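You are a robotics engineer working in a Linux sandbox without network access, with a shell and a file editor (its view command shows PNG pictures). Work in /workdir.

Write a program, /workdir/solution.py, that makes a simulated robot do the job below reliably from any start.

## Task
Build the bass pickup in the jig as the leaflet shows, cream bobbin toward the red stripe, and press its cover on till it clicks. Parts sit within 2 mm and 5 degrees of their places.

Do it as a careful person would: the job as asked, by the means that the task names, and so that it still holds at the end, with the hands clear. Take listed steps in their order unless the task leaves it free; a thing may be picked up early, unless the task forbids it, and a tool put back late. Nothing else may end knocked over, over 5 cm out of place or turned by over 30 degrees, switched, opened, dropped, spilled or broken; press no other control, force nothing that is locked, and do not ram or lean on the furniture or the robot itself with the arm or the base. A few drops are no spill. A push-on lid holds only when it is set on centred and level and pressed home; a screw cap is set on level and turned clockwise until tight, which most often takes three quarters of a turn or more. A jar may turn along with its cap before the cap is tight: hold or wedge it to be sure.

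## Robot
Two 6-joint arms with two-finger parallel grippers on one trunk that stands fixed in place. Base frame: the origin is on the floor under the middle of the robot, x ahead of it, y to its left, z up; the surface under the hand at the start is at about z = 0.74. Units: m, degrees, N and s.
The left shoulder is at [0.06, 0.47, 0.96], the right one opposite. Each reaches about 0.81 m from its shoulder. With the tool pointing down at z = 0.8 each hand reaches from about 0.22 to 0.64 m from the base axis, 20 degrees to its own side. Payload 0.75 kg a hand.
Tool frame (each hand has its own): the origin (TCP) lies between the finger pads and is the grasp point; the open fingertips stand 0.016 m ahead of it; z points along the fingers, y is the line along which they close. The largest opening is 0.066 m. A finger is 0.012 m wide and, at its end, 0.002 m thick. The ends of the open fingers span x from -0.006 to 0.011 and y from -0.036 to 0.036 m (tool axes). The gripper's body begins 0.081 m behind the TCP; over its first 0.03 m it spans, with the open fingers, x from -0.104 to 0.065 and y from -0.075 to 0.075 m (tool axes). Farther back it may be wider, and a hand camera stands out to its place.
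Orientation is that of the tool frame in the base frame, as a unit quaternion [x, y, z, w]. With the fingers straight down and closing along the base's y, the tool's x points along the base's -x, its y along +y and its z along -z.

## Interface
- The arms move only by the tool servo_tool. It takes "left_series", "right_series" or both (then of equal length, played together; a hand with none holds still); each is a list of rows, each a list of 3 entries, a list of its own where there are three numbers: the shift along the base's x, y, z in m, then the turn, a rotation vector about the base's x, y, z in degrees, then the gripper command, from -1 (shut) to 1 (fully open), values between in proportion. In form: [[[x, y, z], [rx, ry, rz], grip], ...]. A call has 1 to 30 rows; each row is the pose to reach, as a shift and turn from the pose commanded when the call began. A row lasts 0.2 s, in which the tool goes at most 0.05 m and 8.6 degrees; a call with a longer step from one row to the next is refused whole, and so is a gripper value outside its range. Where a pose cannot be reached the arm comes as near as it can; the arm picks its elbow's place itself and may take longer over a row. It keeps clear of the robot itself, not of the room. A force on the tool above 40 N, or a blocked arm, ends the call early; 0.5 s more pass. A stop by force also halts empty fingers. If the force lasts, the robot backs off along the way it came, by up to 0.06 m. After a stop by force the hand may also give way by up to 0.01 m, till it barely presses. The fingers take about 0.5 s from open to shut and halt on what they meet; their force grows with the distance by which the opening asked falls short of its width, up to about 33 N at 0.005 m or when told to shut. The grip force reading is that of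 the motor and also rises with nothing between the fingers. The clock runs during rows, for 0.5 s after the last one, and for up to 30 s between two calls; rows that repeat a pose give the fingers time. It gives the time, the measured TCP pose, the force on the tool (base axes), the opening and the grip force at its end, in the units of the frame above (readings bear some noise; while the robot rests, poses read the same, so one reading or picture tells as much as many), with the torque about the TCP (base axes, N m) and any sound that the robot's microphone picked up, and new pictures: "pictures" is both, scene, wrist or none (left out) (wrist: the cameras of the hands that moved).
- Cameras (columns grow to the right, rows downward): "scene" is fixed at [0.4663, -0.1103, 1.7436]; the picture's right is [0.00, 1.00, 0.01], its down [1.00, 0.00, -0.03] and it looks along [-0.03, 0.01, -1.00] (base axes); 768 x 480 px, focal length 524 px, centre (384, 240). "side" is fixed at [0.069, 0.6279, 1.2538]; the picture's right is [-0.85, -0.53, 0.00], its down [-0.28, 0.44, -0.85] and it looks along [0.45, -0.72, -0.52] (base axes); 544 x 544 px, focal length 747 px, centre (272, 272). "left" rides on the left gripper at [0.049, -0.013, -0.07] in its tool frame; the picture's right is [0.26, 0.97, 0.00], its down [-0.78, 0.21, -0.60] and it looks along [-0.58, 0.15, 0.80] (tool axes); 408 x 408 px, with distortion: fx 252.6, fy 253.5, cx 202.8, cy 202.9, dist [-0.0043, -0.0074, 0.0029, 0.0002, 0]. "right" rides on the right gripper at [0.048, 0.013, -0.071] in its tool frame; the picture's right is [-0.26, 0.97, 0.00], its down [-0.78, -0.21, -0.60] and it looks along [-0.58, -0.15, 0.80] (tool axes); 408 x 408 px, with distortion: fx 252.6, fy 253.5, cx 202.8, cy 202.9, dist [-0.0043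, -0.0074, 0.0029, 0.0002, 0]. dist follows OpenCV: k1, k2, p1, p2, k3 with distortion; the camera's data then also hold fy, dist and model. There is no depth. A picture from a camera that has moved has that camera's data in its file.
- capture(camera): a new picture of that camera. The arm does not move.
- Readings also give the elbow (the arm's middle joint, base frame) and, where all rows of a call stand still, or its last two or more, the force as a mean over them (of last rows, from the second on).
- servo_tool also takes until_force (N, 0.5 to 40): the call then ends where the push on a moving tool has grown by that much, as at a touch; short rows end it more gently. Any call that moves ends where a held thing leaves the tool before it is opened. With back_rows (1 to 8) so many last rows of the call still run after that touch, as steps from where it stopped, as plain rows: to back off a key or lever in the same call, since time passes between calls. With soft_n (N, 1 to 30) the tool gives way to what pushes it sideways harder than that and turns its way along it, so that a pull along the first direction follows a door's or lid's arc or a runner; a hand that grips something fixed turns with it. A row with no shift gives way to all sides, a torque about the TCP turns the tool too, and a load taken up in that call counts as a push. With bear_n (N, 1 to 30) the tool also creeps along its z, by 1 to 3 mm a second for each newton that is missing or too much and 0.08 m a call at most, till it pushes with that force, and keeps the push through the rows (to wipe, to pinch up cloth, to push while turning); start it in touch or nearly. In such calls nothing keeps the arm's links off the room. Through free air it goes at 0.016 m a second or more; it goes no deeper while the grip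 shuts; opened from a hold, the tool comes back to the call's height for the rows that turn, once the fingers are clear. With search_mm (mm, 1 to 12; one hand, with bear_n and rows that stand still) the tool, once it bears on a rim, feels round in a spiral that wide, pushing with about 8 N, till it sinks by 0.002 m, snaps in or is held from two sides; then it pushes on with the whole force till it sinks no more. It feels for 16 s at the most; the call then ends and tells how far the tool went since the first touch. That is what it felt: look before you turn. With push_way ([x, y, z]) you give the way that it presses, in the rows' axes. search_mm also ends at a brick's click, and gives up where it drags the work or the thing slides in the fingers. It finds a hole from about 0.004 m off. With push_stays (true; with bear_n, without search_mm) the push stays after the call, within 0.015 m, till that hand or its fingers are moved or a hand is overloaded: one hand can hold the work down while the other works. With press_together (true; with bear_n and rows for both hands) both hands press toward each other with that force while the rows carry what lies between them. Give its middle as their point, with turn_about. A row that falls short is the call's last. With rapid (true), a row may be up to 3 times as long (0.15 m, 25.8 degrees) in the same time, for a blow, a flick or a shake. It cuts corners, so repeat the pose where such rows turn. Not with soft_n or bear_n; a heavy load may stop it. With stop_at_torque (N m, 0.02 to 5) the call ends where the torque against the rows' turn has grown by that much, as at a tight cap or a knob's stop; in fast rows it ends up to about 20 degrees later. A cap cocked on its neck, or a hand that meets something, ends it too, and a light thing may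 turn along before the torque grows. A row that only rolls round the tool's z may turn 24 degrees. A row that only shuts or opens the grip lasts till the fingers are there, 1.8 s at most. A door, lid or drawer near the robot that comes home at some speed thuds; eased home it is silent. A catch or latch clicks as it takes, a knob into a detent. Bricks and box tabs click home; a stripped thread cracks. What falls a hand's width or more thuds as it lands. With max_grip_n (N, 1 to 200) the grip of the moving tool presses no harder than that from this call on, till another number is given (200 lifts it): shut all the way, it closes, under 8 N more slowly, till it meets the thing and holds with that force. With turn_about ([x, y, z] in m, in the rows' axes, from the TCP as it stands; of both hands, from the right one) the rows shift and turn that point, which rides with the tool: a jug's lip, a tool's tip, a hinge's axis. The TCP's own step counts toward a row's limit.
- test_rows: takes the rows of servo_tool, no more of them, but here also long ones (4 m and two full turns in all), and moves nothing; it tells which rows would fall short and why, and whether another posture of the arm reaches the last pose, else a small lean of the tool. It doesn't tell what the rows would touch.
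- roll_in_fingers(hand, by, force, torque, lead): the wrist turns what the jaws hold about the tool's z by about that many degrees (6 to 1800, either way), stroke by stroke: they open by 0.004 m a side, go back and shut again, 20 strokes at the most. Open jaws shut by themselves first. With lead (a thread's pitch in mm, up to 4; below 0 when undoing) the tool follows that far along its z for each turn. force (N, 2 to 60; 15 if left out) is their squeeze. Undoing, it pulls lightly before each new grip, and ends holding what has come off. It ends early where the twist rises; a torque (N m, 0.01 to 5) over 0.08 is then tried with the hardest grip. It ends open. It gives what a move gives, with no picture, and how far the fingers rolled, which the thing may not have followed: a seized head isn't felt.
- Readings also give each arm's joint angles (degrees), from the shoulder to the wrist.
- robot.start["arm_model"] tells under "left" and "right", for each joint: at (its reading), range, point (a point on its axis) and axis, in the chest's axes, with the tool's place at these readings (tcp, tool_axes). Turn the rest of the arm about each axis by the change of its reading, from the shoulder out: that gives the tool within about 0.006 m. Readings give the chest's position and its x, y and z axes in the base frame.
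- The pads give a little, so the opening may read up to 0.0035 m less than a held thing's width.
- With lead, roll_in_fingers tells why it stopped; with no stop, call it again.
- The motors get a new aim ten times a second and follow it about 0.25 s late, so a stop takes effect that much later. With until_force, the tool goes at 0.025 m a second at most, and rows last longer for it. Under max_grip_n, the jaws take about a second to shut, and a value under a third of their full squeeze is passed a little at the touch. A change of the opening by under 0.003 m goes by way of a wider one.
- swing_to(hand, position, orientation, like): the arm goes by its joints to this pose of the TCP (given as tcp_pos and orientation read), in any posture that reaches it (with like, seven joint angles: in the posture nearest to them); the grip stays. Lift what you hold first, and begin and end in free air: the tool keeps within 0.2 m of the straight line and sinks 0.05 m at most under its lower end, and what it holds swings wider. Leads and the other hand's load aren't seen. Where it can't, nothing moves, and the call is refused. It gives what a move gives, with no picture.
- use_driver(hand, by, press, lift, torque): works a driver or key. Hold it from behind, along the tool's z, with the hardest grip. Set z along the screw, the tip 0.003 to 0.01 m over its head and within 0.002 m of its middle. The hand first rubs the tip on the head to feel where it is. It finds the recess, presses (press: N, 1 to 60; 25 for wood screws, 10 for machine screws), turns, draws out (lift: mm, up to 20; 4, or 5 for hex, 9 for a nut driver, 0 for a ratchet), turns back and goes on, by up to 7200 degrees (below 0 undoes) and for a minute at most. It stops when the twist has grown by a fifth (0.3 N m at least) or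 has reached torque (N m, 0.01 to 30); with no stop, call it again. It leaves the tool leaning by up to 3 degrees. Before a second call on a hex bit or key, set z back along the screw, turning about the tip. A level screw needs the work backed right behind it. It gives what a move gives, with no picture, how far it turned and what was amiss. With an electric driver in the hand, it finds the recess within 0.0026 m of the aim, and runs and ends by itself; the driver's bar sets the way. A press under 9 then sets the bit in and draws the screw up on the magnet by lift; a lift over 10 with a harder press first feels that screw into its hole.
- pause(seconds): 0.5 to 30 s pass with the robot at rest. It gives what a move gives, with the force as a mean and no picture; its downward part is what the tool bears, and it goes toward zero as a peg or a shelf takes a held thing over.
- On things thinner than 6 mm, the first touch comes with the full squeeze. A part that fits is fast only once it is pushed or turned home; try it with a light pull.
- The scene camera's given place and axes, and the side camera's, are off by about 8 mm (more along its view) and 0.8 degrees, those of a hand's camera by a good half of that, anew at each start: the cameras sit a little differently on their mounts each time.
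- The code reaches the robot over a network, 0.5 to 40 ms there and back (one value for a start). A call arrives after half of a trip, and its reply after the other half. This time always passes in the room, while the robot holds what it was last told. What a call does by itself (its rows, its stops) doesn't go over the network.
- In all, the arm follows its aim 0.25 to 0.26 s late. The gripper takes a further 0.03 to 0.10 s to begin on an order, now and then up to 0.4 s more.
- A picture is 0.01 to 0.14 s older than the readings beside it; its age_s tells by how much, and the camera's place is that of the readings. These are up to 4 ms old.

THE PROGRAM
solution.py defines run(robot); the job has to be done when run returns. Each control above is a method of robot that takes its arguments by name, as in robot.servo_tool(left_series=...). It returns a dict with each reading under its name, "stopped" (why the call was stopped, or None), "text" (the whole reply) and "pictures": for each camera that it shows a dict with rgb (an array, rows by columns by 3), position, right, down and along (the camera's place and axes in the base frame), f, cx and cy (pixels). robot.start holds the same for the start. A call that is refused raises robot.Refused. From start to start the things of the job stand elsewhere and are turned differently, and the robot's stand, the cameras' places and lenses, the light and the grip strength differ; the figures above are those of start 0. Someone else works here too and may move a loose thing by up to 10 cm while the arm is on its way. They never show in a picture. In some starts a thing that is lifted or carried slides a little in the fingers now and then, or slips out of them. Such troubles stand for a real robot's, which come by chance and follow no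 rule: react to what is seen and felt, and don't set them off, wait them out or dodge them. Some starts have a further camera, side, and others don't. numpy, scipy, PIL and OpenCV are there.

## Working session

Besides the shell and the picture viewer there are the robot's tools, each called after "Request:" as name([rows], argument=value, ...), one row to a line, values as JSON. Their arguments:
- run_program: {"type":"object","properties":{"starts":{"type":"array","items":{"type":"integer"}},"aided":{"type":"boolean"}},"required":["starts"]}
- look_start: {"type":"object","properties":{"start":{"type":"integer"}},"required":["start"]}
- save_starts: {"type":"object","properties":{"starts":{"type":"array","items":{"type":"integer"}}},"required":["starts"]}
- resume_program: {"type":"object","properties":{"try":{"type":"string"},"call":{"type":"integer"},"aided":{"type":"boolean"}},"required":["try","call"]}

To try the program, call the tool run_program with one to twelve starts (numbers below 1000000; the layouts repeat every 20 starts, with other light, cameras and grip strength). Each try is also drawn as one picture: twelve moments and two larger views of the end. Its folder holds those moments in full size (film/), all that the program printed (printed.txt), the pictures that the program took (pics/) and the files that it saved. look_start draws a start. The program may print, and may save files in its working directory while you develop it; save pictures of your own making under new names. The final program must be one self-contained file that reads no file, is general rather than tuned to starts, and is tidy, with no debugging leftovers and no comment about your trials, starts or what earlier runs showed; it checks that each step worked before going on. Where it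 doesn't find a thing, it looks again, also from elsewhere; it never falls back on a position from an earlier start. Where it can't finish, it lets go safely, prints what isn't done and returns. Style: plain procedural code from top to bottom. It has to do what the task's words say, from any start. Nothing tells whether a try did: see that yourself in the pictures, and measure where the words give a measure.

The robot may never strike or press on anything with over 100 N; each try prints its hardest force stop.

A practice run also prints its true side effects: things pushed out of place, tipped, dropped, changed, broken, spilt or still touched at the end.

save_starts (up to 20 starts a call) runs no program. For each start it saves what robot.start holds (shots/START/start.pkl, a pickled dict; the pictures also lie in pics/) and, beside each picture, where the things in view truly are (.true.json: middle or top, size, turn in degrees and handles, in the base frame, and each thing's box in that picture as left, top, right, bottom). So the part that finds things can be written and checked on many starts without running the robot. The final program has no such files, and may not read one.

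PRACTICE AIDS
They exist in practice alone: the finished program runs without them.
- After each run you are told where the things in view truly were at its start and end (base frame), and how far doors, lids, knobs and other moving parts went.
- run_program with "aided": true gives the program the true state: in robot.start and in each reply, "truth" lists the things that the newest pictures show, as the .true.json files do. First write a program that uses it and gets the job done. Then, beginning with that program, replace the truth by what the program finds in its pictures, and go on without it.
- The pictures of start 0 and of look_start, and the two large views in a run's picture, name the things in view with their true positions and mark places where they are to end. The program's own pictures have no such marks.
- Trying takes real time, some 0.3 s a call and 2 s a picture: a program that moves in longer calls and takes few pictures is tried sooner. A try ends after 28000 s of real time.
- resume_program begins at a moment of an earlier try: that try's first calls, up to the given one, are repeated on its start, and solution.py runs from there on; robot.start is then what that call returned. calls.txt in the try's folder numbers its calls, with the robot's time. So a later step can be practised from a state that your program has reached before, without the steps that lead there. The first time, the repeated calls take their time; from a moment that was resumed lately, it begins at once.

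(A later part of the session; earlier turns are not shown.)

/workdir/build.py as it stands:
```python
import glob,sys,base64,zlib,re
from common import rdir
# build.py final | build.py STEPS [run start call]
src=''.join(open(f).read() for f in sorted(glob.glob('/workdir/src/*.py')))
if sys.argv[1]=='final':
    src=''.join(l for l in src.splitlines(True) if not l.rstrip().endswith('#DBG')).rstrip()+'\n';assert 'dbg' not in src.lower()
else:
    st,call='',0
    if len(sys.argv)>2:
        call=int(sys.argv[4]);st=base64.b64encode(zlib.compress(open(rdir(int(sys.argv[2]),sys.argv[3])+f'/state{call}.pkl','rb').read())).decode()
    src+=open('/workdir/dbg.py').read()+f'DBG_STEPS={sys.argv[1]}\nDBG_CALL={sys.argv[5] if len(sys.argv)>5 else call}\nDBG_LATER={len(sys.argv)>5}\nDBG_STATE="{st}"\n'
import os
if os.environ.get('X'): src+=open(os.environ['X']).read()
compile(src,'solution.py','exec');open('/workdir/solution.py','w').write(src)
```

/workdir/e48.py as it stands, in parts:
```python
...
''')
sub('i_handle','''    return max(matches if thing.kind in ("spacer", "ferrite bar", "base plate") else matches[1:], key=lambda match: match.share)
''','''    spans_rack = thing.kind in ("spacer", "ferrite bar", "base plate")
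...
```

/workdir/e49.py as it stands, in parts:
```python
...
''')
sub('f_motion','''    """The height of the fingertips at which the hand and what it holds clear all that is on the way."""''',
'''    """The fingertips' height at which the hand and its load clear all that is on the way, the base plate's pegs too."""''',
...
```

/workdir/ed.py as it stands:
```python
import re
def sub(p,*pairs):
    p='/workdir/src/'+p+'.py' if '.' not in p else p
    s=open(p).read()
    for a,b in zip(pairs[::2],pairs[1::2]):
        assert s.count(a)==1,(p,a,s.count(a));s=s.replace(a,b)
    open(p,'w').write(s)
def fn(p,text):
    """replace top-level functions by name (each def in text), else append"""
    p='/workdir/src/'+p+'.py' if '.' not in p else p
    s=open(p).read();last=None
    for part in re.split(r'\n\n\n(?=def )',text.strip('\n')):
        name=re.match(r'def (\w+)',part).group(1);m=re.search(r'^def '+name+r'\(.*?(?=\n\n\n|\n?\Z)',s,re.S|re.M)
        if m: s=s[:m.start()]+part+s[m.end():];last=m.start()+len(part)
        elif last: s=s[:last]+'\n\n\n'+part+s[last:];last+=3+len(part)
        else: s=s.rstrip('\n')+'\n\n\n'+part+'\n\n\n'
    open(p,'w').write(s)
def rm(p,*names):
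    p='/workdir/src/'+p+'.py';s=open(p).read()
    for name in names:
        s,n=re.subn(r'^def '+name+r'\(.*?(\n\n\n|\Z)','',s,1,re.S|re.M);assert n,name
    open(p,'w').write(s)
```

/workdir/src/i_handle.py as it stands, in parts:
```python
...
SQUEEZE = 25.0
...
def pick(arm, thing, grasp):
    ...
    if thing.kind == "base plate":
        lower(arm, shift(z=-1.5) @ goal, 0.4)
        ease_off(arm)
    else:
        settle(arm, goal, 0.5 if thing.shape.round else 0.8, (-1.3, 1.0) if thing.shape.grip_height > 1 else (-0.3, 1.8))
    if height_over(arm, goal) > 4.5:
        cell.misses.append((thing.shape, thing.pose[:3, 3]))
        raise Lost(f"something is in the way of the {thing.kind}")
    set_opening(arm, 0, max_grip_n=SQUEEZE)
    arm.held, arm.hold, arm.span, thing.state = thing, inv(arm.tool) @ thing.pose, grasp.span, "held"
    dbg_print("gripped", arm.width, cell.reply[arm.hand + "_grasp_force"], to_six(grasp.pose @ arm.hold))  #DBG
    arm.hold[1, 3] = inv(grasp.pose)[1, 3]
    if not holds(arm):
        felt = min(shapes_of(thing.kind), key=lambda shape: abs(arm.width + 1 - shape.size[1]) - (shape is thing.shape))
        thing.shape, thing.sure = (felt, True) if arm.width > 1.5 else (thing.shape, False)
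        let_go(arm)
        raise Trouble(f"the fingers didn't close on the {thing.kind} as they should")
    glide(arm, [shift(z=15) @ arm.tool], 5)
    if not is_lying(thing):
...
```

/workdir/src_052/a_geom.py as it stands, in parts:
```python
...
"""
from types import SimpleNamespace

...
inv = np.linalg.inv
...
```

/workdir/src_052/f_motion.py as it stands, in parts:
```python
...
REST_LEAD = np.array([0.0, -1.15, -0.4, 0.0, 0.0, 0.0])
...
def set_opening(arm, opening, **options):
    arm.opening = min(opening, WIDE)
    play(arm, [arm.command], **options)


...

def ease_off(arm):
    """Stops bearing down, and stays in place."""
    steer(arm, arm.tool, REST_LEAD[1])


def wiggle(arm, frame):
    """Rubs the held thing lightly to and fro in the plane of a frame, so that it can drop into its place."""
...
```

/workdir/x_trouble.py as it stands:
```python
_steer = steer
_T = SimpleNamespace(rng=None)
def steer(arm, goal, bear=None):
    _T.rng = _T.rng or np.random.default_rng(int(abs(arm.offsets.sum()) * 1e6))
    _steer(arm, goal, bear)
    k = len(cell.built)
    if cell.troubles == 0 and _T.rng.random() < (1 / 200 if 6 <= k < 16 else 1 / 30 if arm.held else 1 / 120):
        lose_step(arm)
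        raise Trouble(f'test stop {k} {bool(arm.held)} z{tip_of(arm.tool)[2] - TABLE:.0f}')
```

```bash
cd /workdir && python - <<'E'
from ed import *
fn('f_motion','''
def ease_off(arm):
    """Stops bearing down, and stays in place. A stop by the robot does the same, so it's no trouble here."""
    with suppress(Trouble):
        steer(arm, arm.tool, REST_LEAD[1])
''')
sub('a_geom','from types import','from contextlib import suppress\nfrom types import')
sub('i_handle','''    set_opening(arm, 0, max_grip_n=SQUEEZE)
    arm.held, arm.hold, arm.span, thing.state = thing, inv(arm.tool) @ thing.pose, grasp.span, "held"
''','''    arm.held, arm.hold, arm.span, thing.state = thing, inv(grasp.pose), grasp.span, "held"
    set_opening(arm, 0, max_grip_n=SQUEEZE)
    arm.hold = inv(arm.tool) @ thing.pose
''')
E
X=x_trouble.py python build.py 17
```

```text
(no output)
```

Request:
run_program(starts=[173,176,178,171,174,175])

```text
start 173: the program ran to its end; ended at 1364 s after 1060 calls; force stops 0; side effects: none; picture: runs/053_start173/film.png
truly, at the start (base frame, m): pickup base plate middle [0.355, -0.074, 0.748], turned 25.0 degrees; ferrite bar middle [0.386, -0.33, 0.757], turned -97.0 degrees; spacer strip middle [0.421, -0.334, 0.757], turned -97.0 degrees; spacer strip middle [0.452, -0.338, 0.757], turned -97.0 degrees; cream bobbin middle [0.48, 0.213, 0.746], turned -90.0 degrees; gold pole piece middle [0.309, 0.047, 0.752], turned -87.0 degrees; gold pole piece middle [0.471, 0.027, 0.752], turned 21.0 degrees; gold pole piece middle [0.438, 0.065, 0.752], turned 141.0 degrees; gold pole piece middle [0.534, 0.194, 0.752], turned -136.0 degrees; gold pole piece middle [0.476, 0.059, 0.752], turned 153.0 degrees; black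 bobbin middle [0.523, 0.064, 0.746], turned -80.0 degrees; silver pole piece middle [0.567, -0.13, 0.752], turned -4.0 degrees; silver pole piece middle [0.39, -0.007, 0.752], turned -50.0 degrees; silver pole piece middle [0.478, 0.116, 0.752], turned 3.0 degrees; silver pole piece middle [0.292, 0.195, 0.752], turned -148.0 degrees; silver pole piece middle [0.287, 0.084, 0.752], turned -60.0 degrees
truly, at the end (base frame, m): pickup base plate middle [0.477, -0.09, 0.766], turned 90.0 degrees; ferrite bar middle [0.477, -0.091, 0.763], turned -90.0 degrees; spacer strip middle [0.458, -0.091, 0.763], turned -90.0 degrees; spacer strip middle [0.495, -0.091, 0.763], turned -90.0 degrees; cream bobbin middle [0.466, -0.091, 0.773], turned -90.0 degrees; gold pole piece middle [0.465, -0.074, 0.772], turned 137.0 degrees; gold pole piece middle [0.465, -0.125, 0.772], turned 126.0 degrees; gold pole piece middle [0.465, -0.091, 0.772], turned -154.0 degrees; gold pole piece middle [0.465, -0.056, 0.772], turned -76.0 degrees; gold pole piece middle [0.465, -0.108, 0.772], turned 77.0 degrees; black bobbin middle [0.487, -0.091, 0.773], turned -90.0 degrees; silver pole piece middle [0.488, -0.125, 0.772], turned -19.0 degrees; silver pole piece middle [0.488, -0.108, 0.772], turned -110.0 degrees; silver pole piece middle [0.487, -0.091, 0.772], turned 70.0 degrees; silver pole piece middle [0.487, -0.056, 0.772], turned 80.0 degrees; silver pole piece middle [0.487, -0.074, 0.772], turned -134.0 degrees
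Trying again: the right arm stopped in row 7 (right hand): the held thing left the tool.
Trying again: the base plate isn't between the fingers.
Trying again: test stop 1 True z28.
Trying again: the left arm stopped in row 8 (left hand): the held thing left the tool.
The pickup is built, and its cover has clicked on.

start 176: the program ran to its end; ended at 1352 s after 1072 calls; force stops 0; side effects: none; picture: runs/053_start176/film.png
truly, at the start (base frame, m): pickup base plate middle [0.421, -0.436, 0.748], turned -173.0 degrees; ferrite bar middle [0.455, -0.34, 0.757], turned -93.0 degrees; spacer strip middle [0.49, -0.342, 0.757], turned -93.0 degrees; spacer strip middle [0.521, -0.343, 0.757], turned -93.0 degrees; cream bobbin middle [0.57, 0.092, 0.746], turned -176.0 degrees; gold pole piece middle [0.604, -0.119, 0.752], turned -152.0 degrees; gold pole piece middle [0.407, -0.176, 0.752], turned 90.0 degrees; gold pole piece middle [0.59, 0.152, 0.752], turned -99.0 degrees; gold pole piece middle [0.339, 0.192, 0.752], turned -142.0 degrees; gold pole piece middle [0.468, -0.253, 0.752], turned -161.0 degrees; black bobbin middle [0.399, -0.109, 0.746], turned 138.0 degrees; silver pole piece middle [0.416, -0.262, 0.752], turned 89.0 degrees; silver pole piece middle [0.477, 0.163, 0.752], turned -59.0 degrees; silver pole piece middle [0.343, 0.163, 0.752], turned -83.0 degrees; silver pole piece middle [0.434, -0.198, 0.752], turned -75.0 degrees; silver pole piece middle [0.609, -0.243, 0.752], turned 124.0 degrees
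truly, at the end (base frame, m): pickup base plate middle [0.527, -0.14, 0.766], turned 90.0 degrees; ferrite bar middle [0.527, -0.14, 0.763], turned 90.0 degrees; spacer strip middle [0.545, -0.141, 0.763], turned 90.0 degrees; spacer strip middle [0.508, -0.141, 0.763], turned 90.0 degrees; cream bobbin middle [0.515, -0.141, 0.773], turned -90.0 degrees; gold pole piece middle [0.515, -0.174, 0.772], turned -32.0 degrees; gold pole piece middle [0.515, -0.157, 0.772], turned 137.0 degrees; gold pole piece middle [0.515, -0.124, 0.772], turned 110.0 degrees; gold pole piece middle [0.515, -0.106, 0.772], turned 99.0 degrees; gold pole piece middle [0.515, -0.14, 0.772], turned 168.0 degrees; black bobbin middle [0.537, -0.141, 0.773], turned -90.0 degrees; silver pole piece middle [0.537, -0.14, 0.772], turned -116.0 degrees; silver pole piece middle [0.538, -0.124, 0.772], turned -11.0 degrees; silver pole piece middle [0.538, -0.107, 0.772], turned -64.0 degrees; silver pole piece middle [0.537, -0.175, 0.772], turned -149.0 degrees; silver pole piece middle [0.537, -0.158, 0.772], turned 5.0 degrees
Trying again: test stop 1 True z25.
Trying again: test stop 2 True z28.
Trying again: test stop 5 True z45.
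The pickup is built, and its cover has clicked on.

start 178: the program ran to its end; ended at 1312 s after 1075 calls; force stops 0; side effects: none; picture: runs/053_start178/film.png
truly, at the start (base frame, m): pickup base plate middle [0.318, 0.007, 0.748], turned -74.0 degrees; ferrite bar middle [0.448, -0.209, 0.757], turned -83.0 degrees; spacer strip middle [0.482, -0.205, 0.757], turned -83.0 degrees; spacer strip middle [0.513, -0.201, 0.757], turned -83.0 degrees; cream bobbin middle [0.294, -0.082, 0.746], turned -83.0 degrees; gold pole piece middle [0.372, -0.096, 0.752], turned -62.0 degrees; gold pole piece middle [0.443, 0.125, 0.752], turned 109.0 degrees; gold pole piece middle [0.285, 0.188, 0.752], turned 105.0 degrees; gold pole piece middle [0.499, 0.094, 0.752], turned 112.0 degrees; gold pole piece middle [0.435, 0.169, 0.752], turned 50.0 degrees; black bobbin middle [0.515, 0.286, 0.746], turned 174.0 degrees; silver pole piece middle [0.395, 0.029, 0.752], turned -170.0 degrees; silver pole piece middle [0.413, 0.084, 0.752], turned 84.0 degrees; silver pole piece middle [0.527, -0.044, 0.752], turned -7.0 degrees; silver pole piece middle [0.455, 0.242, 0.752], turned -58.0 degrees; silver pole piece middle [0.298, 0.089, 0.752], turned -137.0 degrees
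truly, at the end (base frame, m): pickup base plate middle [0.477, -0.039, 0.766], turned -90.0 degrees; ferrite bar middle [0.477, -0.039, 0.763], turned 90.0 degrees; spacer strip middle [0.458, -0.039, 0.763], turned 90.0 degrees; spacer strip middle [0.496, -0.039, 0.763], turned 90.0 degrees; cream bobbin middle [0.466, -0.039, 0.773], turned 90.0 degrees; gold pole piece middle [0.466, -0.073, 0.772], turned 58.0 degrees; gold pole piece middle [0.466, -0.039, 0.772], turned -38.0 degrees; gold pole piece middle [0.466, -0.005, 0.772], turned -135.0 degrees; gold pole piece middle [0.466, -0.056, 0.772], turned 84.0 degrees; gold pole piece middle [0.466, -0.022, 0.772], turned -160.0 degrees; black bobbin middle [0.488, -0.039, 0.773], turned 90.0 degrees; silver pole piece middle [0.488, -0.073, 0.772], turned -122.0 degrees; silver pole piece middle [0.488, -0.057, 0.772], turned -156.0 degrees; silver pole piece middle [0.488, -0.04, 0.772], turned -4.0 degrees; silver pole piece middle [0.488, -0.005, 0.772], turned 14.0 degrees; silver pole piece middle [0.488, -0.022, 0.772], turned 169.0 degrees
Trying again: test stop 1 True z30.
Trying again: test stop 3 True z30.
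Trying again: test stop 5 True z45.
Trying again: the silver pole doesn't go into its place.
Trying again: test stop 16 True z47.
The pickup is built, and its cover has clicked on.

start 171: the program ran to its end; ended at 1257 s after 1043 calls; force stops 0; side effects: none; picture: runs/053_start171/film.png
truly, at the start (base frame, m): pickup base plate middle [0.362, -0.019, 0.748], turned 96.0 degrees; ferrite bar middle [0.384, -0.278, 0.757], turned -111.0 degrees; spacer strip middle [0.416, -0.291, 0.757], turned -111.0 degrees; spacer strip middle [0.445, -0.302, 0.757], turned -111.0 degrees; cream bobbin middle [0.469, 0.122, 0.746], turned -80.0 degrees; gold pole piece middle [0.572, 0.252, 0.752], turned -122.0 degrees; gold pole piece middle [0.532, -0.032, 0.752], turned -26.0 degrees; gold pole piece middle [0.551, 0.099, 0.752], turned 78.0 degrees; gold pole piece middle [0.525, 0.192, 0.752], turned -17.0 degrees; gold pole piece middle [0.396, 0.057, 0.752], turned -171.0 degrees; black bobbin middle [0.312, 0.022, 0.746], turned 92.0 degrees; silver pole piece middle [0.298, -0.126, 0.752], turned -48.0 degrees; silver pole piece middle [0.427, 0.145, 0.752], turned -58.0 degrees; silver pole piece middle [0.444, 0.216, 0.752], turned -35.0 degrees; silver pole piece middle [0.42, 0.284, 0.752], turned 63.0 degrees; silver pole piece middle [0.296, 0.202, 0.752], turned 107.0 degrees
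truly, at the end (base frame, m): pickup base plate middle [0.477, -0.039, 0.766], turned 90.0 degrees; ferrite bar middle [0.477, -0.04, 0.763], turned 90.0 degrees; spacer strip middle [0.496, -0.039, 0.763], turned 90.0 degrees; spacer strip middle [0.459, -0.039, 0.763], turned 90.0 degrees; cream bobbin middle [0.466, -0.04, 0.773], turned -90.0 degrees; gold pole piece middle [0.467, -0.006, 0.772], turned -92.0 degrees; gold pole piece middle [0.467, -0.074, 0.772], turned 92.0 degrees; gold pole piece middle [0.466, -0.04, 0.772], turned 33.0 degrees; gold pole piece middle [0.467, -0.023, 0.772], turned -90.0 degrees; gold pole piece middle [0.466, -0.057, 0.772], turned 173.0 degrees; black bobbin middle [0.488, -0.04, 0.773], turned 90.0 degrees; silver pole piece middle [0.488, -0.056, 0.772], turned 56.0 degrees; silver pole piece middle [0.488, -0.074, 0.772], turned 31.0 degrees; silver pole piece middle [0.489, -0.04, 0.772], turned 143.0 degrees; silver pole piece middle [0.488, -0.006, 0.772], turned 89.0 degrees; silver pole piece middle [0.488, -0.022, 0.772], turned 0.0 degrees
Trying again: test stop 2 True z30.
Trying again: test stop 3 True z31.
Trying again: test stop 4 True z40.
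Trying again: test stop 11 False z15.
The pickup is built, and its cover has clicked on.

start 174: the program ran to its end; ended at 1246 s after 1030 calls; force stops 0; side effects: none; picture: runs/053_start174/film.png
truly, at the start (base frame, m): pickup base plate middle [0.335, -0.03, 0.748], turned -20.0 degrees; ferrite bar middle [0.387, -0.27, 0.757], turned -64.0 degrees; spacer strip middle [0.419, -0.255, 0.757], turned -64.0 degrees; spacer strip middle [0.447, -0.241, 0.757], turned -64.0 degrees; cream bobbin middle [0.516, 0.273, 0.746], turned -170.0 degrees; gold pole piece middle [0.397, 0.036, 0.752], turned 2.0 degrees; gold pole piece middle [0.429, 0.183, 0.752], turned 60.0 degrees; gold pole piece middle [0.672, 0.24, 0.752], turned -106.0 degrees; gold pole piece middle [0.375, -0.144, 0.752], turned -172.0 degrees; gold pole piece middle [0.549, -0.013, 0.752], turned 71.0 degrees; black bobbin middle [0.531, 0.13, 0.746], turned 76.0 degrees; silver pole piece middle [0.498, 0.215, 0.752], turned -130.0 degrees; silver pole piece middle [0.412, -0.035, 0.752], turned 40.0 degrees; silver pole piece middle [0.444, 0.307, 0.752], turned 43.0 degrees; silver pole piece middle [0.35, -0.1, 0.752], turned 101.0 degrees; silver pole piece middle [0.438, 0.087, 0.752], turned 120.0 degrees
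truly, at the end (base frame, m): pickup base plate middle [0.477, -0.04, 0.766], turned 90.0 degrees; ferrite bar middle [0.476, -0.04, 0.763], turned -90.0 degrees; spacer strip middle [0.458, -0.039, 0.763], turned -90.0 degrees; spacer strip middle [0.495, -0.04, 0.763], turned -90.0 degrees; cream bobbin middle [0.466, -0.04, 0.773], turned 90.0 degrees; gold pole piece middle [0.466, -0.057, 0.772], turned 0.0 degrees; gold pole piece middle [0.466, -0.023, 0.772], turned 171.0 degrees; gold pole piece middle [0.466, -0.006, 0.772], turned -151.0 degrees; gold pole piece middle [0.466, -0.04, 0.772], turned -115.0 degrees; gold pole piece middle [0.466, -0.074, 0.772], turned 167.0 degrees; black bobbin middle [0.487, -0.04, 0.773], turned 90.0 degrees; silver pole piece middle [0.488, -0.023, 0.772], turned -55.0 degrees; silver pole piece middle [0.487, -0.074, 0.772], turned 70.0 degrees; silver pole piece middle [0.488, -0.006, 0.772], turned 132.0 degrees; silver pole piece middle [0.487, -0.04, 0.772], turned -93.0 degrees; silver pole piece middle [0.487, -0.057, 0.772], turned 46.0 degrees
Trying again: test stop 2 True z32.
Trying again: test stop 3 False z15.
Trying again: test stop 10 False z15.
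The pickup is built, and its cover has clicked on.

start 175: the program ran to its end; ended at 1195 s after 1027 calls; force stops 0; side effects: none; picture: runs/053_start175/film.png
truly, at the start (base frame, m): pickup base plate middle [0.322, -0.018, 0.748], turned 108.0 degrees; ferrite bar middle [0.393, -0.152, 0.757], turned -78.0 degrees; spacer strip middle [0.427, -0.145, 0.757], turned -78.0 degrees; spacer strip middle [0.457, -0.139, 0.757], turned -78.0 degrees; cream bobbin middle [0.613, 0.311, 0.746], turned 117.0 degrees; gold pole piece middle [0.503, 0.18, 0.752], turned -136.0 degrees; gold pole piece middle [0.333, 0.372, 0.752], turned -69.0 degrees; gold pole piece middle [0.4, 0.003, 0.752], turned 178.0 degrees; gold pole piece middle [0.466, 0.169, 0.752], turned -132.0 degrees; gold pole piece middle [0.361, 0.331, 0.752], turned -42.0 degrees; black bobbin middle [0.557, 0.048, 0.746], turned 68.0 degrees; silver pole piece middle [0.395, -0.028, 0.752], turned 48.0 degrees; silver pole piece middle [0.548, 0.299, 0.752], turned 4.0 degrees; silver pole piece middle [0.293, 0.368, 0.752], turned -161.0 degrees; silver pole piece middle [0.283, 0.176, 0.752], turned 139.0 degrees; silver pole piece middle [0.302, 0.285, 0.752], turned -77.0 degrees
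truly, at the end (base frame, m): pickup base plate middle [0.477, 0.009, 0.766], turned 90.0 degrees; ferrite bar middle [0.477, 0.009, 0.763], turned -90.0 degrees; spacer strip middle [0.459, 0.009, 0.763], turned 90.0 degrees; spacer strip middle [0.496, 0.009, 0.763], turned -90.0 degrees; cream bobbin middle [0.467, 0.009, 0.773], turned 90.0 degrees; gold pole piece middle [0.466, 0.009, 0.772], turned -107.0 degrees; gold pole piece middle [0.466, 0.043, 0.772], turned 97.0 degrees; gold pole piece middle [0.467, -0.024, 0.772], turned -152.0 degrees; gold pole piece middle [0.466, -0.008, 0.772], turned 139.0 degrees; gold pole piece middle [0.466, 0.026, 0.772], turned -162.0 degrees; black bobbin middle [0.488, 0.009, 0.773], turned 90.0 degrees; silver pole piece middle [0.488, -0.025, 0.772], turned 16.0 degrees; silver pole piece middle [0.488, -0.007, 0.772], turned 50.0 degrees; silver pole piece middle [0.489, 0.043, 0.772], turned -39.0 degrees; silver pole piece middle [0.488, 0.027, 0.772], turned -104.0 degrees; silver pole piece middle [0.488, 0.01, 0.772], turned 28.0 degrees
Trying again: test stop 1 True z31.
Trying again: test stop 3 True z34.
Trying again: test stop 12 False z14.
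Trying again: test stop 16 False z45.
The pickup is built, and its cover has clicked on.
```

```bash
cd /workdir && grep -h -E "INTERRUPTED" runs/053_*/log.txt | head -30; grep -A12 "test stop 16" runs/053_start175/log.txt | cut -c1-140 | grep -v " st " ; python build.py final && cp solution.py final_054.py && cp -r src src_054 && python -m pyflakes solution.py; awk 'length>125' solution.py | wc -l; wc -l solution.py
```

```text
[103 t187] INTERRUPTED [-0.96  1.08  1.4   0.1   0.34 -0.1 ]
[175 t273] INTERRUPTED [ 1.58  1.27  8.   -0.06 -0.31 -0.04]
[276 t382] INTERRUPTED [-0.9   0.12  9.5  -0.04 -0.05 -0.08]
[356 t472] INTERRUPTED [-0.06  0.52  6.26 -0.14  0.34 -0.18]
[103 t225] INTERRUPTED [  12.9    77.26   19.42    0.09    0.41 -172.3 ]
[217 t373] INTERRUPTED [ 0.4  -0.43  7.03  0.03  0.43 -0.02]
[377 t530] INTERRUPTED [ 0.14 -1.69 27.5   0.06  0.04  0.17]
[248 t355] INTERRUPTED [ 0.44 -0.84 10.15  0.02 -0.37  0.04]
[145 t237] INTERRUPTED [-0.3  -0.75  8.09 -0.22  0.06  0.04]
[267 t362] INTERRUPTED [ 1.42 -1.22 10.03 -0.32  0.23  0.13]
[137 t235] INTERRUPTED [ 0.16 -0.13  4.78 -0.32 -0.31 -0.01]
[232 t334] INTERRUPTED [ 0.12  0.4   7.76 -0.54  0.03  0.37]
[434 t578] INTERRUPTED [-0.13 -0.1   8.56  0.45 -0.07  0.16]
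[1043 t1324] INTERRUPTED [-0.68  1.15 16.29  0.48  0.39  0.06]
[142 t231] INTERRUPTED [-0.95  0.81  8.1   0.13 -0.05 -0.01]
[259 t356] INTERRUPTED [ 0.36  0.69  8.17  0.01 -0.13  0.04]
[384 t501] INTERRUPTED [-0.15 -2.2   7.9  -0.62  0.12  0.23]
[492 t619] INTERRUPTED [-0.06  0.63 20.13  0.57 -0.06 -0.01]
[989 t1211] INTERRUPTED [-0.01 -0.34 17.78 -0.36 -0.34 -0.03]
[995 t1165] TROUBLE test stop 16 False z45
[999 t1168] #250 track 100/113 [ 0.88 -0.14  0.14 -0.01  0.05  0.09]
[999 t1168] #251 seated cover 179/184 [-0.71  0.21  1.83 -0.08  0.1   0.25]
[999 t1168] result 0.9283233862553445 1.9569118717397829 False
[1011 t1179] TEXT None ['heard: snap']
0
1798 solution.py
python3.13: No module named pyflakes
```

Request:
run_program(starts=[180,181,182,183,184,185,186,187,188,189])

```text
start 180: the program ran to its end; ended at 1425 s after 1126 calls; force stops 0; side effects: none; picture: runs/054_start180/film.png
truly, at the start (base frame, m): pickup base plate middle [0.39, -0.328, 0.762], turned 75.0 degrees; ferrite bar middle [0.463, -0.335, 0.757], turned -86.0 degrees; spacer strip middle [0.498, -0.333, 0.757], turned -86.0 degrees; spacer strip middle [0.529, -0.33, 0.757], turned -86.0 degrees; cream bobbin middle [0.507, 0.081, 0.746], turned 109.0 degrees; gold pole piece middle [0.607, -0.018, 0.752], turned 19.0 degrees; gold pole piece middle [0.438, -0.043, 0.752], turned 79.0 degrees; gold pole piece middle [0.351, 0.21, 0.752], turned -38.0 degrees; gold pole piece middle [0.457, 0.002, 0.752], turned 164.0 degrees; gold pole piece middle [0.41, -0.056, 0.752], turned 173.0 degrees; black bobbin middle [0.578, 0.096, 0.746], turned 87.0 degrees; silver pole piece middle [0.432, 0.267, 0.752], turned 112.0 degrees; silver pole piece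 middle [0.481, 0.222, 0.752], turned -19.0 degrees; silver pole piece middle [0.34, 0.241, 0.752], turned -109.0 degrees; silver pole piece middle [0.39, 0.014, 0.752], turned -129.0 degrees; silver pole piece middle [0.529, 0.243, 0.752], turned 61.0 degrees
truly, at the end (base frame, m): pickup base plate middle [0.527, -0.09, 0.766], turned 90.0 degrees; ferrite bar middle [0.528, -0.089, 0.763], turned -90.0 degrees; spacer strip middle [0.509, -0.089, 0.763], turned -90.0 degrees; spacer strip middle [0.546, -0.09, 0.763], turned -90.0 degrees; cream bobbin middle [0.516, -0.089, 0.773], turned 90.0 degrees; gold pole piece middle [0.516, -0.072, 0.772], turned 79.0 degrees; gold pole piece middle [0.516, -0.123, 0.772], turned 35.0 degrees; gold pole piece middle [0.516, -0.055, 0.772], turned -159.0 degrees; gold pole piece middle [0.516, -0.106, 0.772], turned 148.0 degrees; gold pole piece middle [0.516, -0.089, 0.772], turned -34.0 degrees; black bobbin middle [0.538, -0.09, 0.773], turned 90.0 degrees; silver pole piece middle [0.538, -0.073, 0.772], turned -113.0 degrees; silver pole piece middle [0.538, -0.107, 0.772], turned 152.0 degrees; silver pole piece middle [0.538, -0.056, 0.772], turned -10.0 degrees; silver pole piece middle [0.538, -0.124, 0.772], turned -140.0 degrees; silver pole piece middle [0.538, -0.09, 0.772], turned -90.0 degrees
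Trying again: the right arm stopped in row 13 (right hand): the held thing left the tool.
The pickup is built, and its cover has clicked on.

start 181: the program ran to its end; ended at 1718 s after 1506 calls; force stops 0; side effects: none; picture: runs/054_start181/film.png
truly, at the start (base frame, m): pickup base plate middle [0.343, -0.271, 0.762], turned -75.0 degrees; ferrite bar middle [0.403, -0.255, 0.757], turned -75.0 degrees; spacer strip middle [0.437, -0.247, 0.757], turned -75.0 degrees; spacer strip middle [0.467, -0.239, 0.757], turned -75.0 degrees; cream bobbin middle [0.433, 0.313, 0.746], turned 32.0 degrees; gold pole piece middle [0.288, 0.022, 0.752], turned 17.0 degrees; gold pole piece middle [0.552, 0.017, 0.752], turned -53.0 degrees; gold pole piece middle [0.289, -0.041, 0.752], turned 151.0 degrees; gold pole piece middle [0.347, -0.058, 0.752], turned 89.0 degrees; gold pole piece middle [0.396, -0.085, 0.752], turned -179.0 degrees; black bobbin middle [0.486, 0.148, 0.746], turned -68.0 degrees; silver pole piece middle [0.377, -0.001, 0.752], turned -157.0 degrees; silver pole piece middle [0.538, 0.203, 0.752], turned 103.0 degrees; silver pole piece middle [0.464, 0.225, 0.752], turned 180.0 degrees; silver pole piece middle [0.401, 0.028, 0.752], turned -89.0 degrees; silver pole piece middle [0.375, -0.035, 0.752], turned -56.0 degrees
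truly, at the end (base frame, m): pickup base plate middle [0.478, -0.039, 0.766], turned 90.0 degrees; ferrite bar middle [0.477, -0.04, 0.763], turned 90.0 degrees; spacer strip middle [0.459, -0.04, 0.763], turned 90.0 degrees; spacer strip middle [0.496, -0.039, 0.763], turned 90.0 degrees; cream bobbin middle [0.466, -0.039, 0.773], turned -90.0 degrees; gold pole piece middle [0.466, -0.022, 0.772], turned 2.0 degrees; gold pole piece middle [0.466, -0.073, 0.772], turned -67.0 degrees; gold pole piece middle [0.466, -0.039, 0.772], turned 151.0 degrees; gold pole piece middle [0.466, -0.056, 0.772], turned -64.0 degrees; gold pole piece middle [0.466, -0.005, 0.772], turned -94.0 degrees; black bobbin middle [0.488, -0.039, 0.773], turned -90.0 degrees; silver pole piece middle [0.489, -0.039, 0.772], turned -172.0 degrees; silver pole piece middle [0.488, -0.022, 0.772], turned 117.0 degrees; silver pole piece middle [0.488, -0.005, 0.772], turned 19.0 degrees; silver pole piece middle [0.488, -0.073, 0.772], turned -58.0 degrees; silver pole piece middle [0.488, -0.056, 0.772], turned -101.0 degrees
Trying again: the left arm stopped in row 12 (left hand): the held thing left the tool.
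Trying again: the silver pole isn't where it was.
Trying again: the gold pole doesn't go into its place.
Trying again: the gold pole doesn't go into its place.
The pickup is built, and its cover has clicked on.

start 182: the program ran to its end; ended at 1091 s after 885 calls; force stops 0; side effects: none; picture: runs/054_start182/film.png
truly, at the start (base frame, m): pickup base plate middle [0.364, -0.031, 0.759], turned -13.0 degrees; ferrite bar middle [0.376, -0.263, 0.757], turned -94.0 degrees; spacer strip middle [0.411, -0.265, 0.757], turned -94.0 degrees; spacer strip middle [0.442, -0.268, 0.757], turned -94.0 degrees; cream bobbin middle [0.374, 0.014, 0.746], turned -79.0 degrees; gold pole piece middle [0.455, 0.071, 0.752], turned -35.0 degrees; gold pole piece middle [0.403, 0.277, 0.752], turned 47.0 degrees; gold pole piece middle [0.503, 0.081, 0.752], turned 88.0 degrees; gold pole piece middle [0.432, 0.153, 0.752], turned 176.0 degrees; gold pole piece middle [0.553, 0.145, 0.752], turned 125.0 degrees; black bobbin middle [0.524, 0.225, 0.746], turned -97.0 degrees; silver pole piece middle [0.294, 0.124, 0.752], turned 133.0 degrees; silver pole piece middle [0.405, -0.145, 0.752], turned -77.0 degrees; silver pole piece middle [0.289, 0.043, 0.752], turned -84.0 degrees; silver pole piece middle [0.332, 0.315, 0.752], turned -149.0 degrees; silver pole piece middle [0.475, 0.151, 0.752], turned -146.0 degrees
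truly, at the end (base frame, m): pickup base plate middle [0.477, -0.039, 0.766], turned 90.0 degrees; ferrite bar middle [0.478, -0.039, 0.763], turned 90.0 degrees; spacer strip middle [0.459, -0.039, 0.763], turned 90.0 degrees; spacer strip middle [0.496, -0.04, 0.763], turned 90.0 degrees; cream bobbin middle [0.466, -0.04, 0.773], turned -90.0 degrees; gold pole piece middle [0.467, -0.074, 0.772], turned 11.0 degrees; gold pole piece middle [0.466, -0.005, 0.772], turned 60.0 degrees; gold pole piece middle [0.466, -0.057, 0.772], turned 115.0 degrees; gold pole piece middle [0.466, -0.039, 0.772], turned -47.0 degrees; gold pole piece middle [0.466, -0.022, 0.772], turned 95.0 degrees; black bobbin middle [0.488, -0.04, 0.773], turned -90.0 degrees; silver pole piece middle [0.488, -0.023, 0.772], turned -8.0 degrees; silver pole piece middle [0.488, -0.074, 0.772], turned -31.0 degrees; silver pole piece middle [0.488, -0.04, 0.772], turned -127.0 degrees; silver pole piece middle [0.488, -0.006, 0.772], turned -117.0 degrees; silver pole piece middle [0.488, -0.057, 0.772], turned -70.0 degrees
The pickup is built, and its cover has clicked on.

start 183: the program ran to its end; ended at 1174 s after 972 calls; force stops 0; side effects: none; picture: runs/054_start183/film.png
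truly, at the start (base frame, m): pickup base plate middle [0.395, -0.305, 0.762], turned -81.0 degrees; ferrite bar middle [0.456, -0.295, 0.757], turned -81.0 degrees; spacer strip middle [0.491, -0.29, 0.757], turned -81.0 degrees; spacer strip middle [0.522, -0.285, 0.757], turned -81.0 degrees; cream bobbin middle [0.471, 0.057, 0.746], turned -16.0 degrees; gold pole piece middle [0.568, 0.022, 0.752], turned -80.0 degrees; gold pole piece middle [0.29, -0.12, 0.752], turned -165.0 degrees; gold pole piece middle [0.446, 0.183, 0.752], turned 165.0 degrees; gold pole piece middle [0.305, -0.04, 0.752], turned -30.0 degrees; gold pole piece middle [0.439, 0.105, 0.752], turned -60.0 degrees; black bobbin middle [0.549, 0.211, 0.746], turned 44.0 degrees; silver pole piece middle [0.564, 0.116, 0.752], turned -106.0 degrees; silver pole piece middle [0.296, 0.152, 0.752], turned -92.0 degrees; silver pole piece middle [0.45, 0.21, 0.752], turned 36.0 degrees; silver pole piece middle [0.282, 0.049, 0.752], turned -101.0 degrees; silver pole piece middle [0.369, -0.041, 0.752], turned 35.0 degrees
truly, at the end (base frame, m): pickup base plate middle [0.477, -0.089, 0.766], turned 90.0 degrees; ferrite bar middle [0.478, -0.089, 0.763], turned 90.0 degrees; spacer strip middle [0.459, -0.089, 0.763], turned 90.0 degrees; spacer strip middle [0.496, -0.09, 0.763], turned 90.0 degrees; cream bobbin middle [0.466, -0.089, 0.773], turned -90.0 degrees; gold pole piece middle [0.466, -0.123, 0.772], turned -66.0 degrees; gold pole piece middle [0.466, -0.089, 0.772], turned 13.0 degrees; gold pole piece middle [0.466, -0.055, 0.772], turned -108.0 degrees; gold pole piece middle [0.466, -0.106, 0.772], turned 91.0 degrees; gold pole piece middle [0.466, -0.072, 0.772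], turned 31.0 degrees; black bobbin middle [0.488, -0.089, 0.773], turned -90.0 degrees; silver pole piece middle [0.488, -0.106, 0.772], turned -75.0 degrees; silver pole piece middle [0.488, -0.055, 0.772], turned 135.0 degrees; silver pole piece middle [0.488, -0.072, 0.772], turned 64.0 degrees; silver pole piece middle [0.488, -0.089, 0.772], turned -70.0 degrees; silver pole piece middle [0.488, -0.123, 0.772], turned -168.0 degrees
The pickup is built, and its cover has clicked on.

start 184: the program ran to its end; ended at 1600 s after 1319 calls; force stops 0; side effects: none; picture: runs/054_start184/film.png
truly, at the start (base frame, m): pickup base plate middle [0.426, -0.308, 0.762], turned -101.0 degrees; ferrite bar middle [0.487, -0.32, 0.757], turned -101.0 degrees; spacer strip middle [0.521, -0.327, 0.757], turned -101.0 degrees; spacer strip middle [0.552, -0.332, 0.757], turned -101.0 degrees; cream bobbin middle [0.346, -0.267, 0.746], turned -105.0 degrees; gold pole piece middle [0.469, -0.033, 0.752], turned 6.0 degrees; gold pole piece middle [0.484, 0.016, 0.752], turned -84.0 degrees; gold pole piece middle [0.309, 0.206, 0.752], turned 75.0 degrees; gold pole piece middle [0.385, 0.213, 0.752], turned -109.0 degrees; gold pole piece middle [0.393, -0.08, 0.752], turned -8.0 degrees; black bobbin middle [0.486, 0.132, 0.746], turned 170.0 degrees; silver pole piece middle [0.329, -0.165, 0.752], turned 50.0 degrees; silver pole piece middle [0.366, -0.063, 0.752], turned -123.0 degrees; silver pole piece middle [0.289, -0.175, 0.752], turned 143.0 degrees; silver pole piece middle [0.292, 0.023, 0.752], turned 40.0 degrees; silver pole piece middle [0.531, -0.036, 0.752], turned 8.0 degrees
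truly, at the end (base frame, m): pickup base plate middle [0.477, -0.14, 0.766], turned -90.0 degrees; ferrite bar middle [0.478, -0.139, 0.763], turned -90.0 degrees; spacer strip middle [0.496, -0.139, 0.763], turned 90.0 degrees; spacer strip middle [0.459, -0.139, 0.763], turned 90.0 degrees; cream bobbin middle [0.466, -0.14, 0.773], turned 90.0 degrees; gold pole piece middle [0.466, -0.157, 0.772], turned -38.0 degrees; gold pole piece middle [0.466, -0.14, 0.772], turned 141.0 degrees; gold pole piece middle [0.466, -0.106, 0.772], turned 120.0 degrees; gold pole piece middle [0.466, -0.123, 0.772], turned 0.0 degrees; gold pole piece middle [0.466, -0.174, 0.772], turned -92.0 degrees; black bobbin middle [0.488, -0.14, 0.773], turned 90.0 degrees; silver pole piece middle [0.488, -0.14, 0.772], turned 157.0 degrees; silver pole piece middle [0.488, -0.157, 0.772], turned 30.0 degrees; silver pole piece middle [0.488, -0.106, 0.772], turned 13.0 degrees; silver pole piece middle [0.488, -0.123, 0.772], turned -90.0 degrees; silver pole piece middle [0.488, -0.174, 0.772], turned -124.0 degrees
Trying again: the black bobbin isn't between the fingers.
Trying again: the right arm stopped in row 9 (right hand): the held thing left the tool.
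Trying again: the right arm stopped in row 11 (right hand): the held thing left the tool.
Trying again: the right arm fell short.
Trying again: no hand can get at the cover.
Trying again: the right arm fell short.
The pickup is built, and its cover has clicked on.

start 185: the program ran to its end; ended at 1078 s after 902 calls; force stops 0; side effects: none; picture: runs/054_start185/film.png
truly, at the start (base frame, m): pickup base plate middle [0.346, -0.042, 0.756], turned -82.0 degrees; ferrite bar middle [0.406, -0.39, 0.757], turned -58.0 degrees; spacer strip middle [0.435, -0.371, 0.757], turned -58.0 degrees; spacer strip middle [0.462, -0.355, 0.757], turned -58.0 degrees; cream bobbin middle [0.554, -0.103, 0.746], turned -94.0 degrees; gold pole piece middle [0.46, 0.141, 0.752], turned 36.0 degrees; gold pole piece middle [0.319, 0.037, 0.752], turned 65.0 degrees; gold pole piece middle [0.454, 0.074, 0.752], turned -123.0 degrees; gold pole piece middle [0.609, 0.1, 0.752], turned 161.0 degrees; gold pole piece middle [0.358, -0.169, 0.752], turned -61.0 degrees; black bobbin middle [0.512, 0.023, 0.746], turned -177.0 degrees; silver pole piece middle [0.32, -0.221, 0.752], turned 20.0 degrees; silver pole piece middle [0.543, 0.079, 0.752], turned 140.0 degrees; silver pole piece middle [0.437, -0.024, 0.752], turned 40.0 degrees; silver pole piece middle [0.291, 0.016, 0.752], turned 158.0 degrees; silver pole piece middle [0.334, -0.131, 0.752], turned -79.0 degrees
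truly, at the end (base frame, m): pickup base plate middle [0.477, -0.14, 0.766], turned -90.0 degrees; ferrite bar middle [0.477, -0.14, 0.763], turned -90.0 degrees; spacer strip middle [0.459, -0.14, 0.763], turned -90.0 degrees; spacer strip middle [0.495, -0.14, 0.763], turned -90.0 degrees; cream bobbin middle [0.466, -0.14, 0.773], turned -90.0 degrees; gold pole piece middle [0.466, -0.123, 0.772], turned 166.0 degrees; gold pole piece middle [0.466, -0.14, 0.772], turned -162.0 degrees; gold pole piece middle [0.466, -0.157, 0.772], turned 103.0 degrees; gold pole piece middle [0.466, -0.106, 0.772], turned 178.0 degrees; gold pole piece middle [0.466, -0.174, 0.772], turned 180.0 degrees; black bobbin middle [0.488, -0.14, 0.773], turned -90.0 degrees; silver pole piece middle [0.488, -0.14, 0.772], turned -171.0 degrees; silver pole piece middle [0.488, -0.123, 0.772], turned -11.0 degrees; silver pole piece middle [0.488, -0.174, 0.772], turned -123.0 degrees; silver pole piece middle [0.488, -0.106, 0.772], turned -81.0 degrees; silver pole piece middle [0.488, -0.157, 0.772], turned -34.0 degrees
The pickup is built, and its cover has clicked on.

start 186: the program ran to its end; ended at 1129 s after 937 calls; force stops 0; side effects: none; picture: runs/054_start186/film.png
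truly, at the start (base frame, m): pickup base plate middle [0.372, -0.07, 0.748], turned -95.0 degrees; ferrite bar middle [0.483, -0.249, 0.757], turned -96.0 degrees; spacer strip middle [0.518, -0.253, 0.757], turned -96.0 degrees; spacer strip middle [0.549, -0.257, 0.757], turned -96.0 degrees; cream bobbin middle [0.517, 0.202, 0.746], turned -78.0 degrees; gold pole piece middle [0.379, 0.251, 0.752], turned -137.0 degrees; gold pole piece middle [0.294, 0.221, 0.752], turned -68.0 degrees; gold pole piece middle [0.548, -0.127, 0.752], turned 180.0 degrees; gold pole piece middle [0.418, 0.228, 0.752], turned -87.0 degrees; gold pole piece middle [0.551, 0.03, 0.752], turned -30.0 degrees; black bobbin middle [0.564, -0.041, 0.746], turned 87.0 degrees; silver pole piece middle [0.48, 0.004, 0.752], turned -162.0 degrees; silver pole piece middle [0.374, -0.174, 0.752], turned 94.0 degrees; silver pole piece middle [0.292, -0.059, 0.752], turned -44.0 degrees; silver pole piece middle [0.333, -0.215, 0.752], turned -40.0 degrees; silver pole piece middle [0.359, 0.005, 0.752], turned -50.0 degrees
truly, at the end (base frame, m): pickup base plate middle [0.477, -0.09, 0.766], turned -90.0 degrees; ferrite bar middle [0.478, -0.089, 0.763], turned 90.0 degrees; spacer strip middle [0.496, -0.09, 0.763], turned 90.0 degrees; spacer strip middle [0.459, -0.09, 0.763], turned 90.0 degrees; cream bobbin middle [0.466, -0.09, 0.773], turned -90.0 degrees; gold pole piece middle [0.466, -0.073, 0.772], turned -33.0 degrees; gold pole piece middle [0.466, -0.056, 0.772], turned -9.0 degrees; gold pole piece middle [0.466, -0.124, 0.772], turned 12.0 degrees; gold pole piece middle [0.466, -0.09, 0.772], turned -15.0 degrees; gold pole piece middle [0.466, -0.107, 0.772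], turned 2.0 degrees; black bobbin middle [0.488, -0.09, 0.773], turned 90.0 degrees; silver pole piece middle [0.488, -0.124, 0.772], turned 137.0 degrees; silver pole piece middle [0.488, -0.107, 0.772], turned 141.0 degrees; silver pole piece middle [0.488, -0.073, 0.772], turned -104.0 degrees; silver pole piece middle [0.488, -0.056, 0.772], turned 61.0 degrees; silver pole piece middle [0.488, -0.09, 0.772], turned -11.0 degrees
The pickup is built, and its cover has clicked on.

start 187: the program ran to its end; ended at 1175 s after 920 calls; force stops 0; side effects: none; picture: runs/054_start187/film.png
truly, at the start (base frame, m): pickup base plate middle [0.394, -0.363, 0.762], turned -80.0 degrees; ferrite bar middle [0.455, -0.352, 0.757], turned -80.0 degrees; spacer strip middle [0.49, -0.346, 0.757], turned -80.0 degrees; spacer strip middle [0.52, -0.341, 0.757], turned -80.0 degrees; cream bobbin middle [0.644, 0.172, 0.746], turned 56.0 degrees; gold pole piece middle [0.435, -0.047, 0.752], turned -76.0 degrees; gold pole piece middle [0.392, 0.184, 0.752], turned 57.0 degrees; gold pole piece middle [0.536, 0.129, 0.752], turned -138.0 degrees; gold pole piece middle [0.558, -0.268, 0.752], turned -23.0 degrees; gold pole piece middle [0.525, 0.033, 0.752], turned 128.0 degrees; black bobbin middle [0.429, -0.222, 0.746], turned 89.0 degrees; silver pole piece middle [0.348, 0.158, 0.752], turned -19.0 degrees; silver pole piece middle [0.559, -0.031, 0.752], turned -33.0 degrees; silver pole piece middle [0.436, -0.1, 0.752], turned 66.0 degrees; silver pole piece middle [0.384, -0.113, 0.752], turned -131.0 degrees; silver pole piece middle [0.483, -0.028, 0.752], turned -69.0 degrees
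truly, at the end (base frame, m): pickup base plate middle [0.527, -0.14, 0.766], turned 90.0 degrees; ferrite bar middle [0.527, -0.14, 0.763], turned 90.0 degrees; spacer strip middle [0.508, -0.14, 0.763], turned 90.0 degrees; spacer strip middle [0.545, -0.14, 0.763], turned 90.0 degrees; cream bobbin middle [0.516, -0.14, 0.773], turned 90.0 degrees; gold pole piece middle [0.516, -0.174, 0.772], turned -33.0 degrees; gold pole piece middle [0.516, -0.106, 0.772], turned -141.0 degrees; gold pole piece middle [0.516, -0.123, 0.772], turned 162.0 degrees; gold pole piece middle [0.516, -0.157, 0.772], turned 125.0 degrees; gold pole piece middle [0.516, -0.141, 0.772], turned 172.0 degrees; black bobbin middle [0.538, -0.14, 0.773], turned -90.0 degrees; silver pole piece middle [0.538, -0.106, 0.772], turned -126.0 degrees; silver pole piece middle [0.538, -0.174, 0.772], turned -3.0 degrees; silver pole piece middle [0.538, -0.157, 0.772], turned 21.0 degrees; silver pole piece middle [0.538, -0.123, 0.772], turned -177.0 degrees; silver pole piece middle [0.538, -0.14, 0.772], turned -54.0 degrees
The pickup is built, and its cover has clicked on.

start 188: the program ran to its end; ended at 1278 s after 981 calls; force stops 0; side effects: none; picture: runs/054_start188/film.png
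truly, at the start (base frame, m): pickup base plate middle [0.399, -0.167, 0.748], turned -63.0 degrees; ferrite bar middle [0.388, -0.309, 0.757], turned -82.0 degrees; spacer strip middle [0.422, -0.304, 0.757], turned -82.0 degrees; spacer strip middle [0.453, -0.3, 0.757], turned -82.0 degrees; cream bobbin middle [0.555, -0.071, 0.746], turned -102.0 degrees; gold pole piece middle [0.287, -0.071, 0.752], turned 87.0 degrees; gold pole piece middle [0.388, -0.081, 0.752], turned 41.0 degrees; gold pole piece middle [0.392, -0.048, 0.752], turned 81.0 degrees; gold pole piece middle [0.561, 0.019, 0.752], turned -175.0 degrees; gold pole piece middle [0.438, 0.116, 0.752], turned -66.0 degrees; black bobbin middle [0.513, 0.164, 0.746], turned 9.0 degrees; silver pole piece middle [0.447, 0.056, 0.752], turned -71.0 degrees; silver pole piece middle [0.349, -0.05, 0.752], turned -173.0 degrees; silver pole piece middle [0.567, 0.105, 0.752], turned -170.0 degrees; silver pole piece middle [0.305, -0.031, 0.752], turned -5.0 degrees; silver pole piece middle [0.393, 0.211, 0.745], turned 0.0 degrees
truly, at the end (base frame, m): pickup base plate middle [0.478, -0.089, 0.766], turned 90.0 degrees; ferrite bar middle [0.478, -0.09, 0.763], turned 90.0 degrees; spacer strip middle [0.459, -0.09, 0.763], turned 90.0 degrees; spacer strip middle [0.496, -0.09, 0.763], turned 90.0 degrees; cream bobbin middle [0.466, -0.089, 0.773], turned -90.0 degrees; gold pole piece middle [0.466, -0.056, 0.772], turned 41.0 degrees; gold pole piece middle [0.467, -0.124, 0.772], turned 126.0 degrees; gold pole piece middle [0.466, -0.107, 0.772], turned 111.0 degrees; gold pole piece middle [0.466, -0.09, 0.772], turned 153.0 degrees; gold pole piece middle [0.466, -0.072, 0.772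], turned 26.0 degrees; black bobbin middle [0.489, -0.089, 0.773], turned -90.0 degrees; silver pole piece middle [0.489, -0.106, 0.772], turned 166.0 degrees; silver pole piece middle [0.489, -0.123, 0.772], turned -142.0 degrees; silver pole piece middle [0.489, -0.073, 0.772], turned -140.0 degrees; silver pole piece middle [0.488, -0.089, 0.772], turned -170.0 degrees; silver pole piece middle [0.489, -0.055, 0.772], turned 77.0 degrees
The pickup is built, and its cover has clicked on.

start 189: the program ran to its end; ended at 1123 s after 952 calls; force stops 0; side effects: none; picture: runs/054_start189/film.png
truly, at the start (base frame, m): pickup base plate middle [0.305, -0.197, 0.759], turned 60.0 degrees; ferrite bar middle [0.387, -0.186, 0.757], turned -118.0 degrees; spacer strip middle [0.418, -0.202, 0.757], turned -118.0 degrees; spacer strip middle [0.445, -0.217, 0.757], turned -118.0 degrees; cream bobbin middle [0.534, 0.427, 0.746], turned -90.0 degrees; gold pole piece middle [0.301, 0.047, 0.752], turned 28.0 degrees; gold pole piece middle [0.658, 0.296, 0.752], turned -130.0 degrees; gold pole piece middle [0.289, 0.275, 0.752], turned -82.0 degrees; gold pole piece middle [0.304, 0.239, 0.752], turned -155.0 degrees; gold pole piece middle [0.468, 0.274, 0.752], turned 42.0 degrees; black bobbin middle [0.507, 0.163, 0.746], turned -15.0 degrees; silver pole piece middle [0.301, 0.166, 0.752], turned 46.0 degrees; silver pole piece middle [0.463, 0.221, 0.752], turned -136.0 degrees; silver pole piece middle [0.382, 0.027, 0.752], turned -48.0 degrees; silver pole piece middle [0.354, 0.085, 0.752], turned -30.0 degrees; silver pole piece middle [0.346, 0.057, 0.752], turned 44.0 degrees
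truly, at the end (base frame, m): pickup base plate middle [0.477, 0.06, 0.766], turned -90.0 degrees; ferrite bar middle [0.477, 0.059, 0.763], turned 90.0 degrees; spacer strip middle [0.496, 0.059, 0.763], turned -90.0 degrees; spacer strip middle [0.459, 0.06, 0.763], turned 90.0 degrees; cream bobbin middle [0.466, 0.059, 0.773], turned 90.0 degrees; gold pole piece middle [0.466, 0.026, 0.772], turned -77.0 degrees; gold pole piece middle [0.466, 0.094, 0.772], turned 153.0 degrees; gold pole piece middle [0.466, 0.077, 0.772], turned 67.0 degrees; gold pole piece middle [0.466, 0.06, 0.772], turned -80.0 degrees; gold pole piece middle [0.466, 0.043, 0.772], turned 72.0 degrees; black bobbin middle [0.488, 0.059, 0.773], turned -90.0 degrees; silver pole piece middle [0.488, 0.094, 0.772], turned 121.0 degrees; silver pole piece middle [0.488, 0.077, 0.772], turned 141.0 degrees; silver pole piece middle [0.488, 0.026, 0.772], turned 71.0 degrees; silver pole piece middle [0.488, 0.043, 0.772], turned 0.0 degrees; silver pole piece middle [0.488, 0.06, 0.772], turned 137.0 degrees
The pickup is built, and its cover has clicked on.
```

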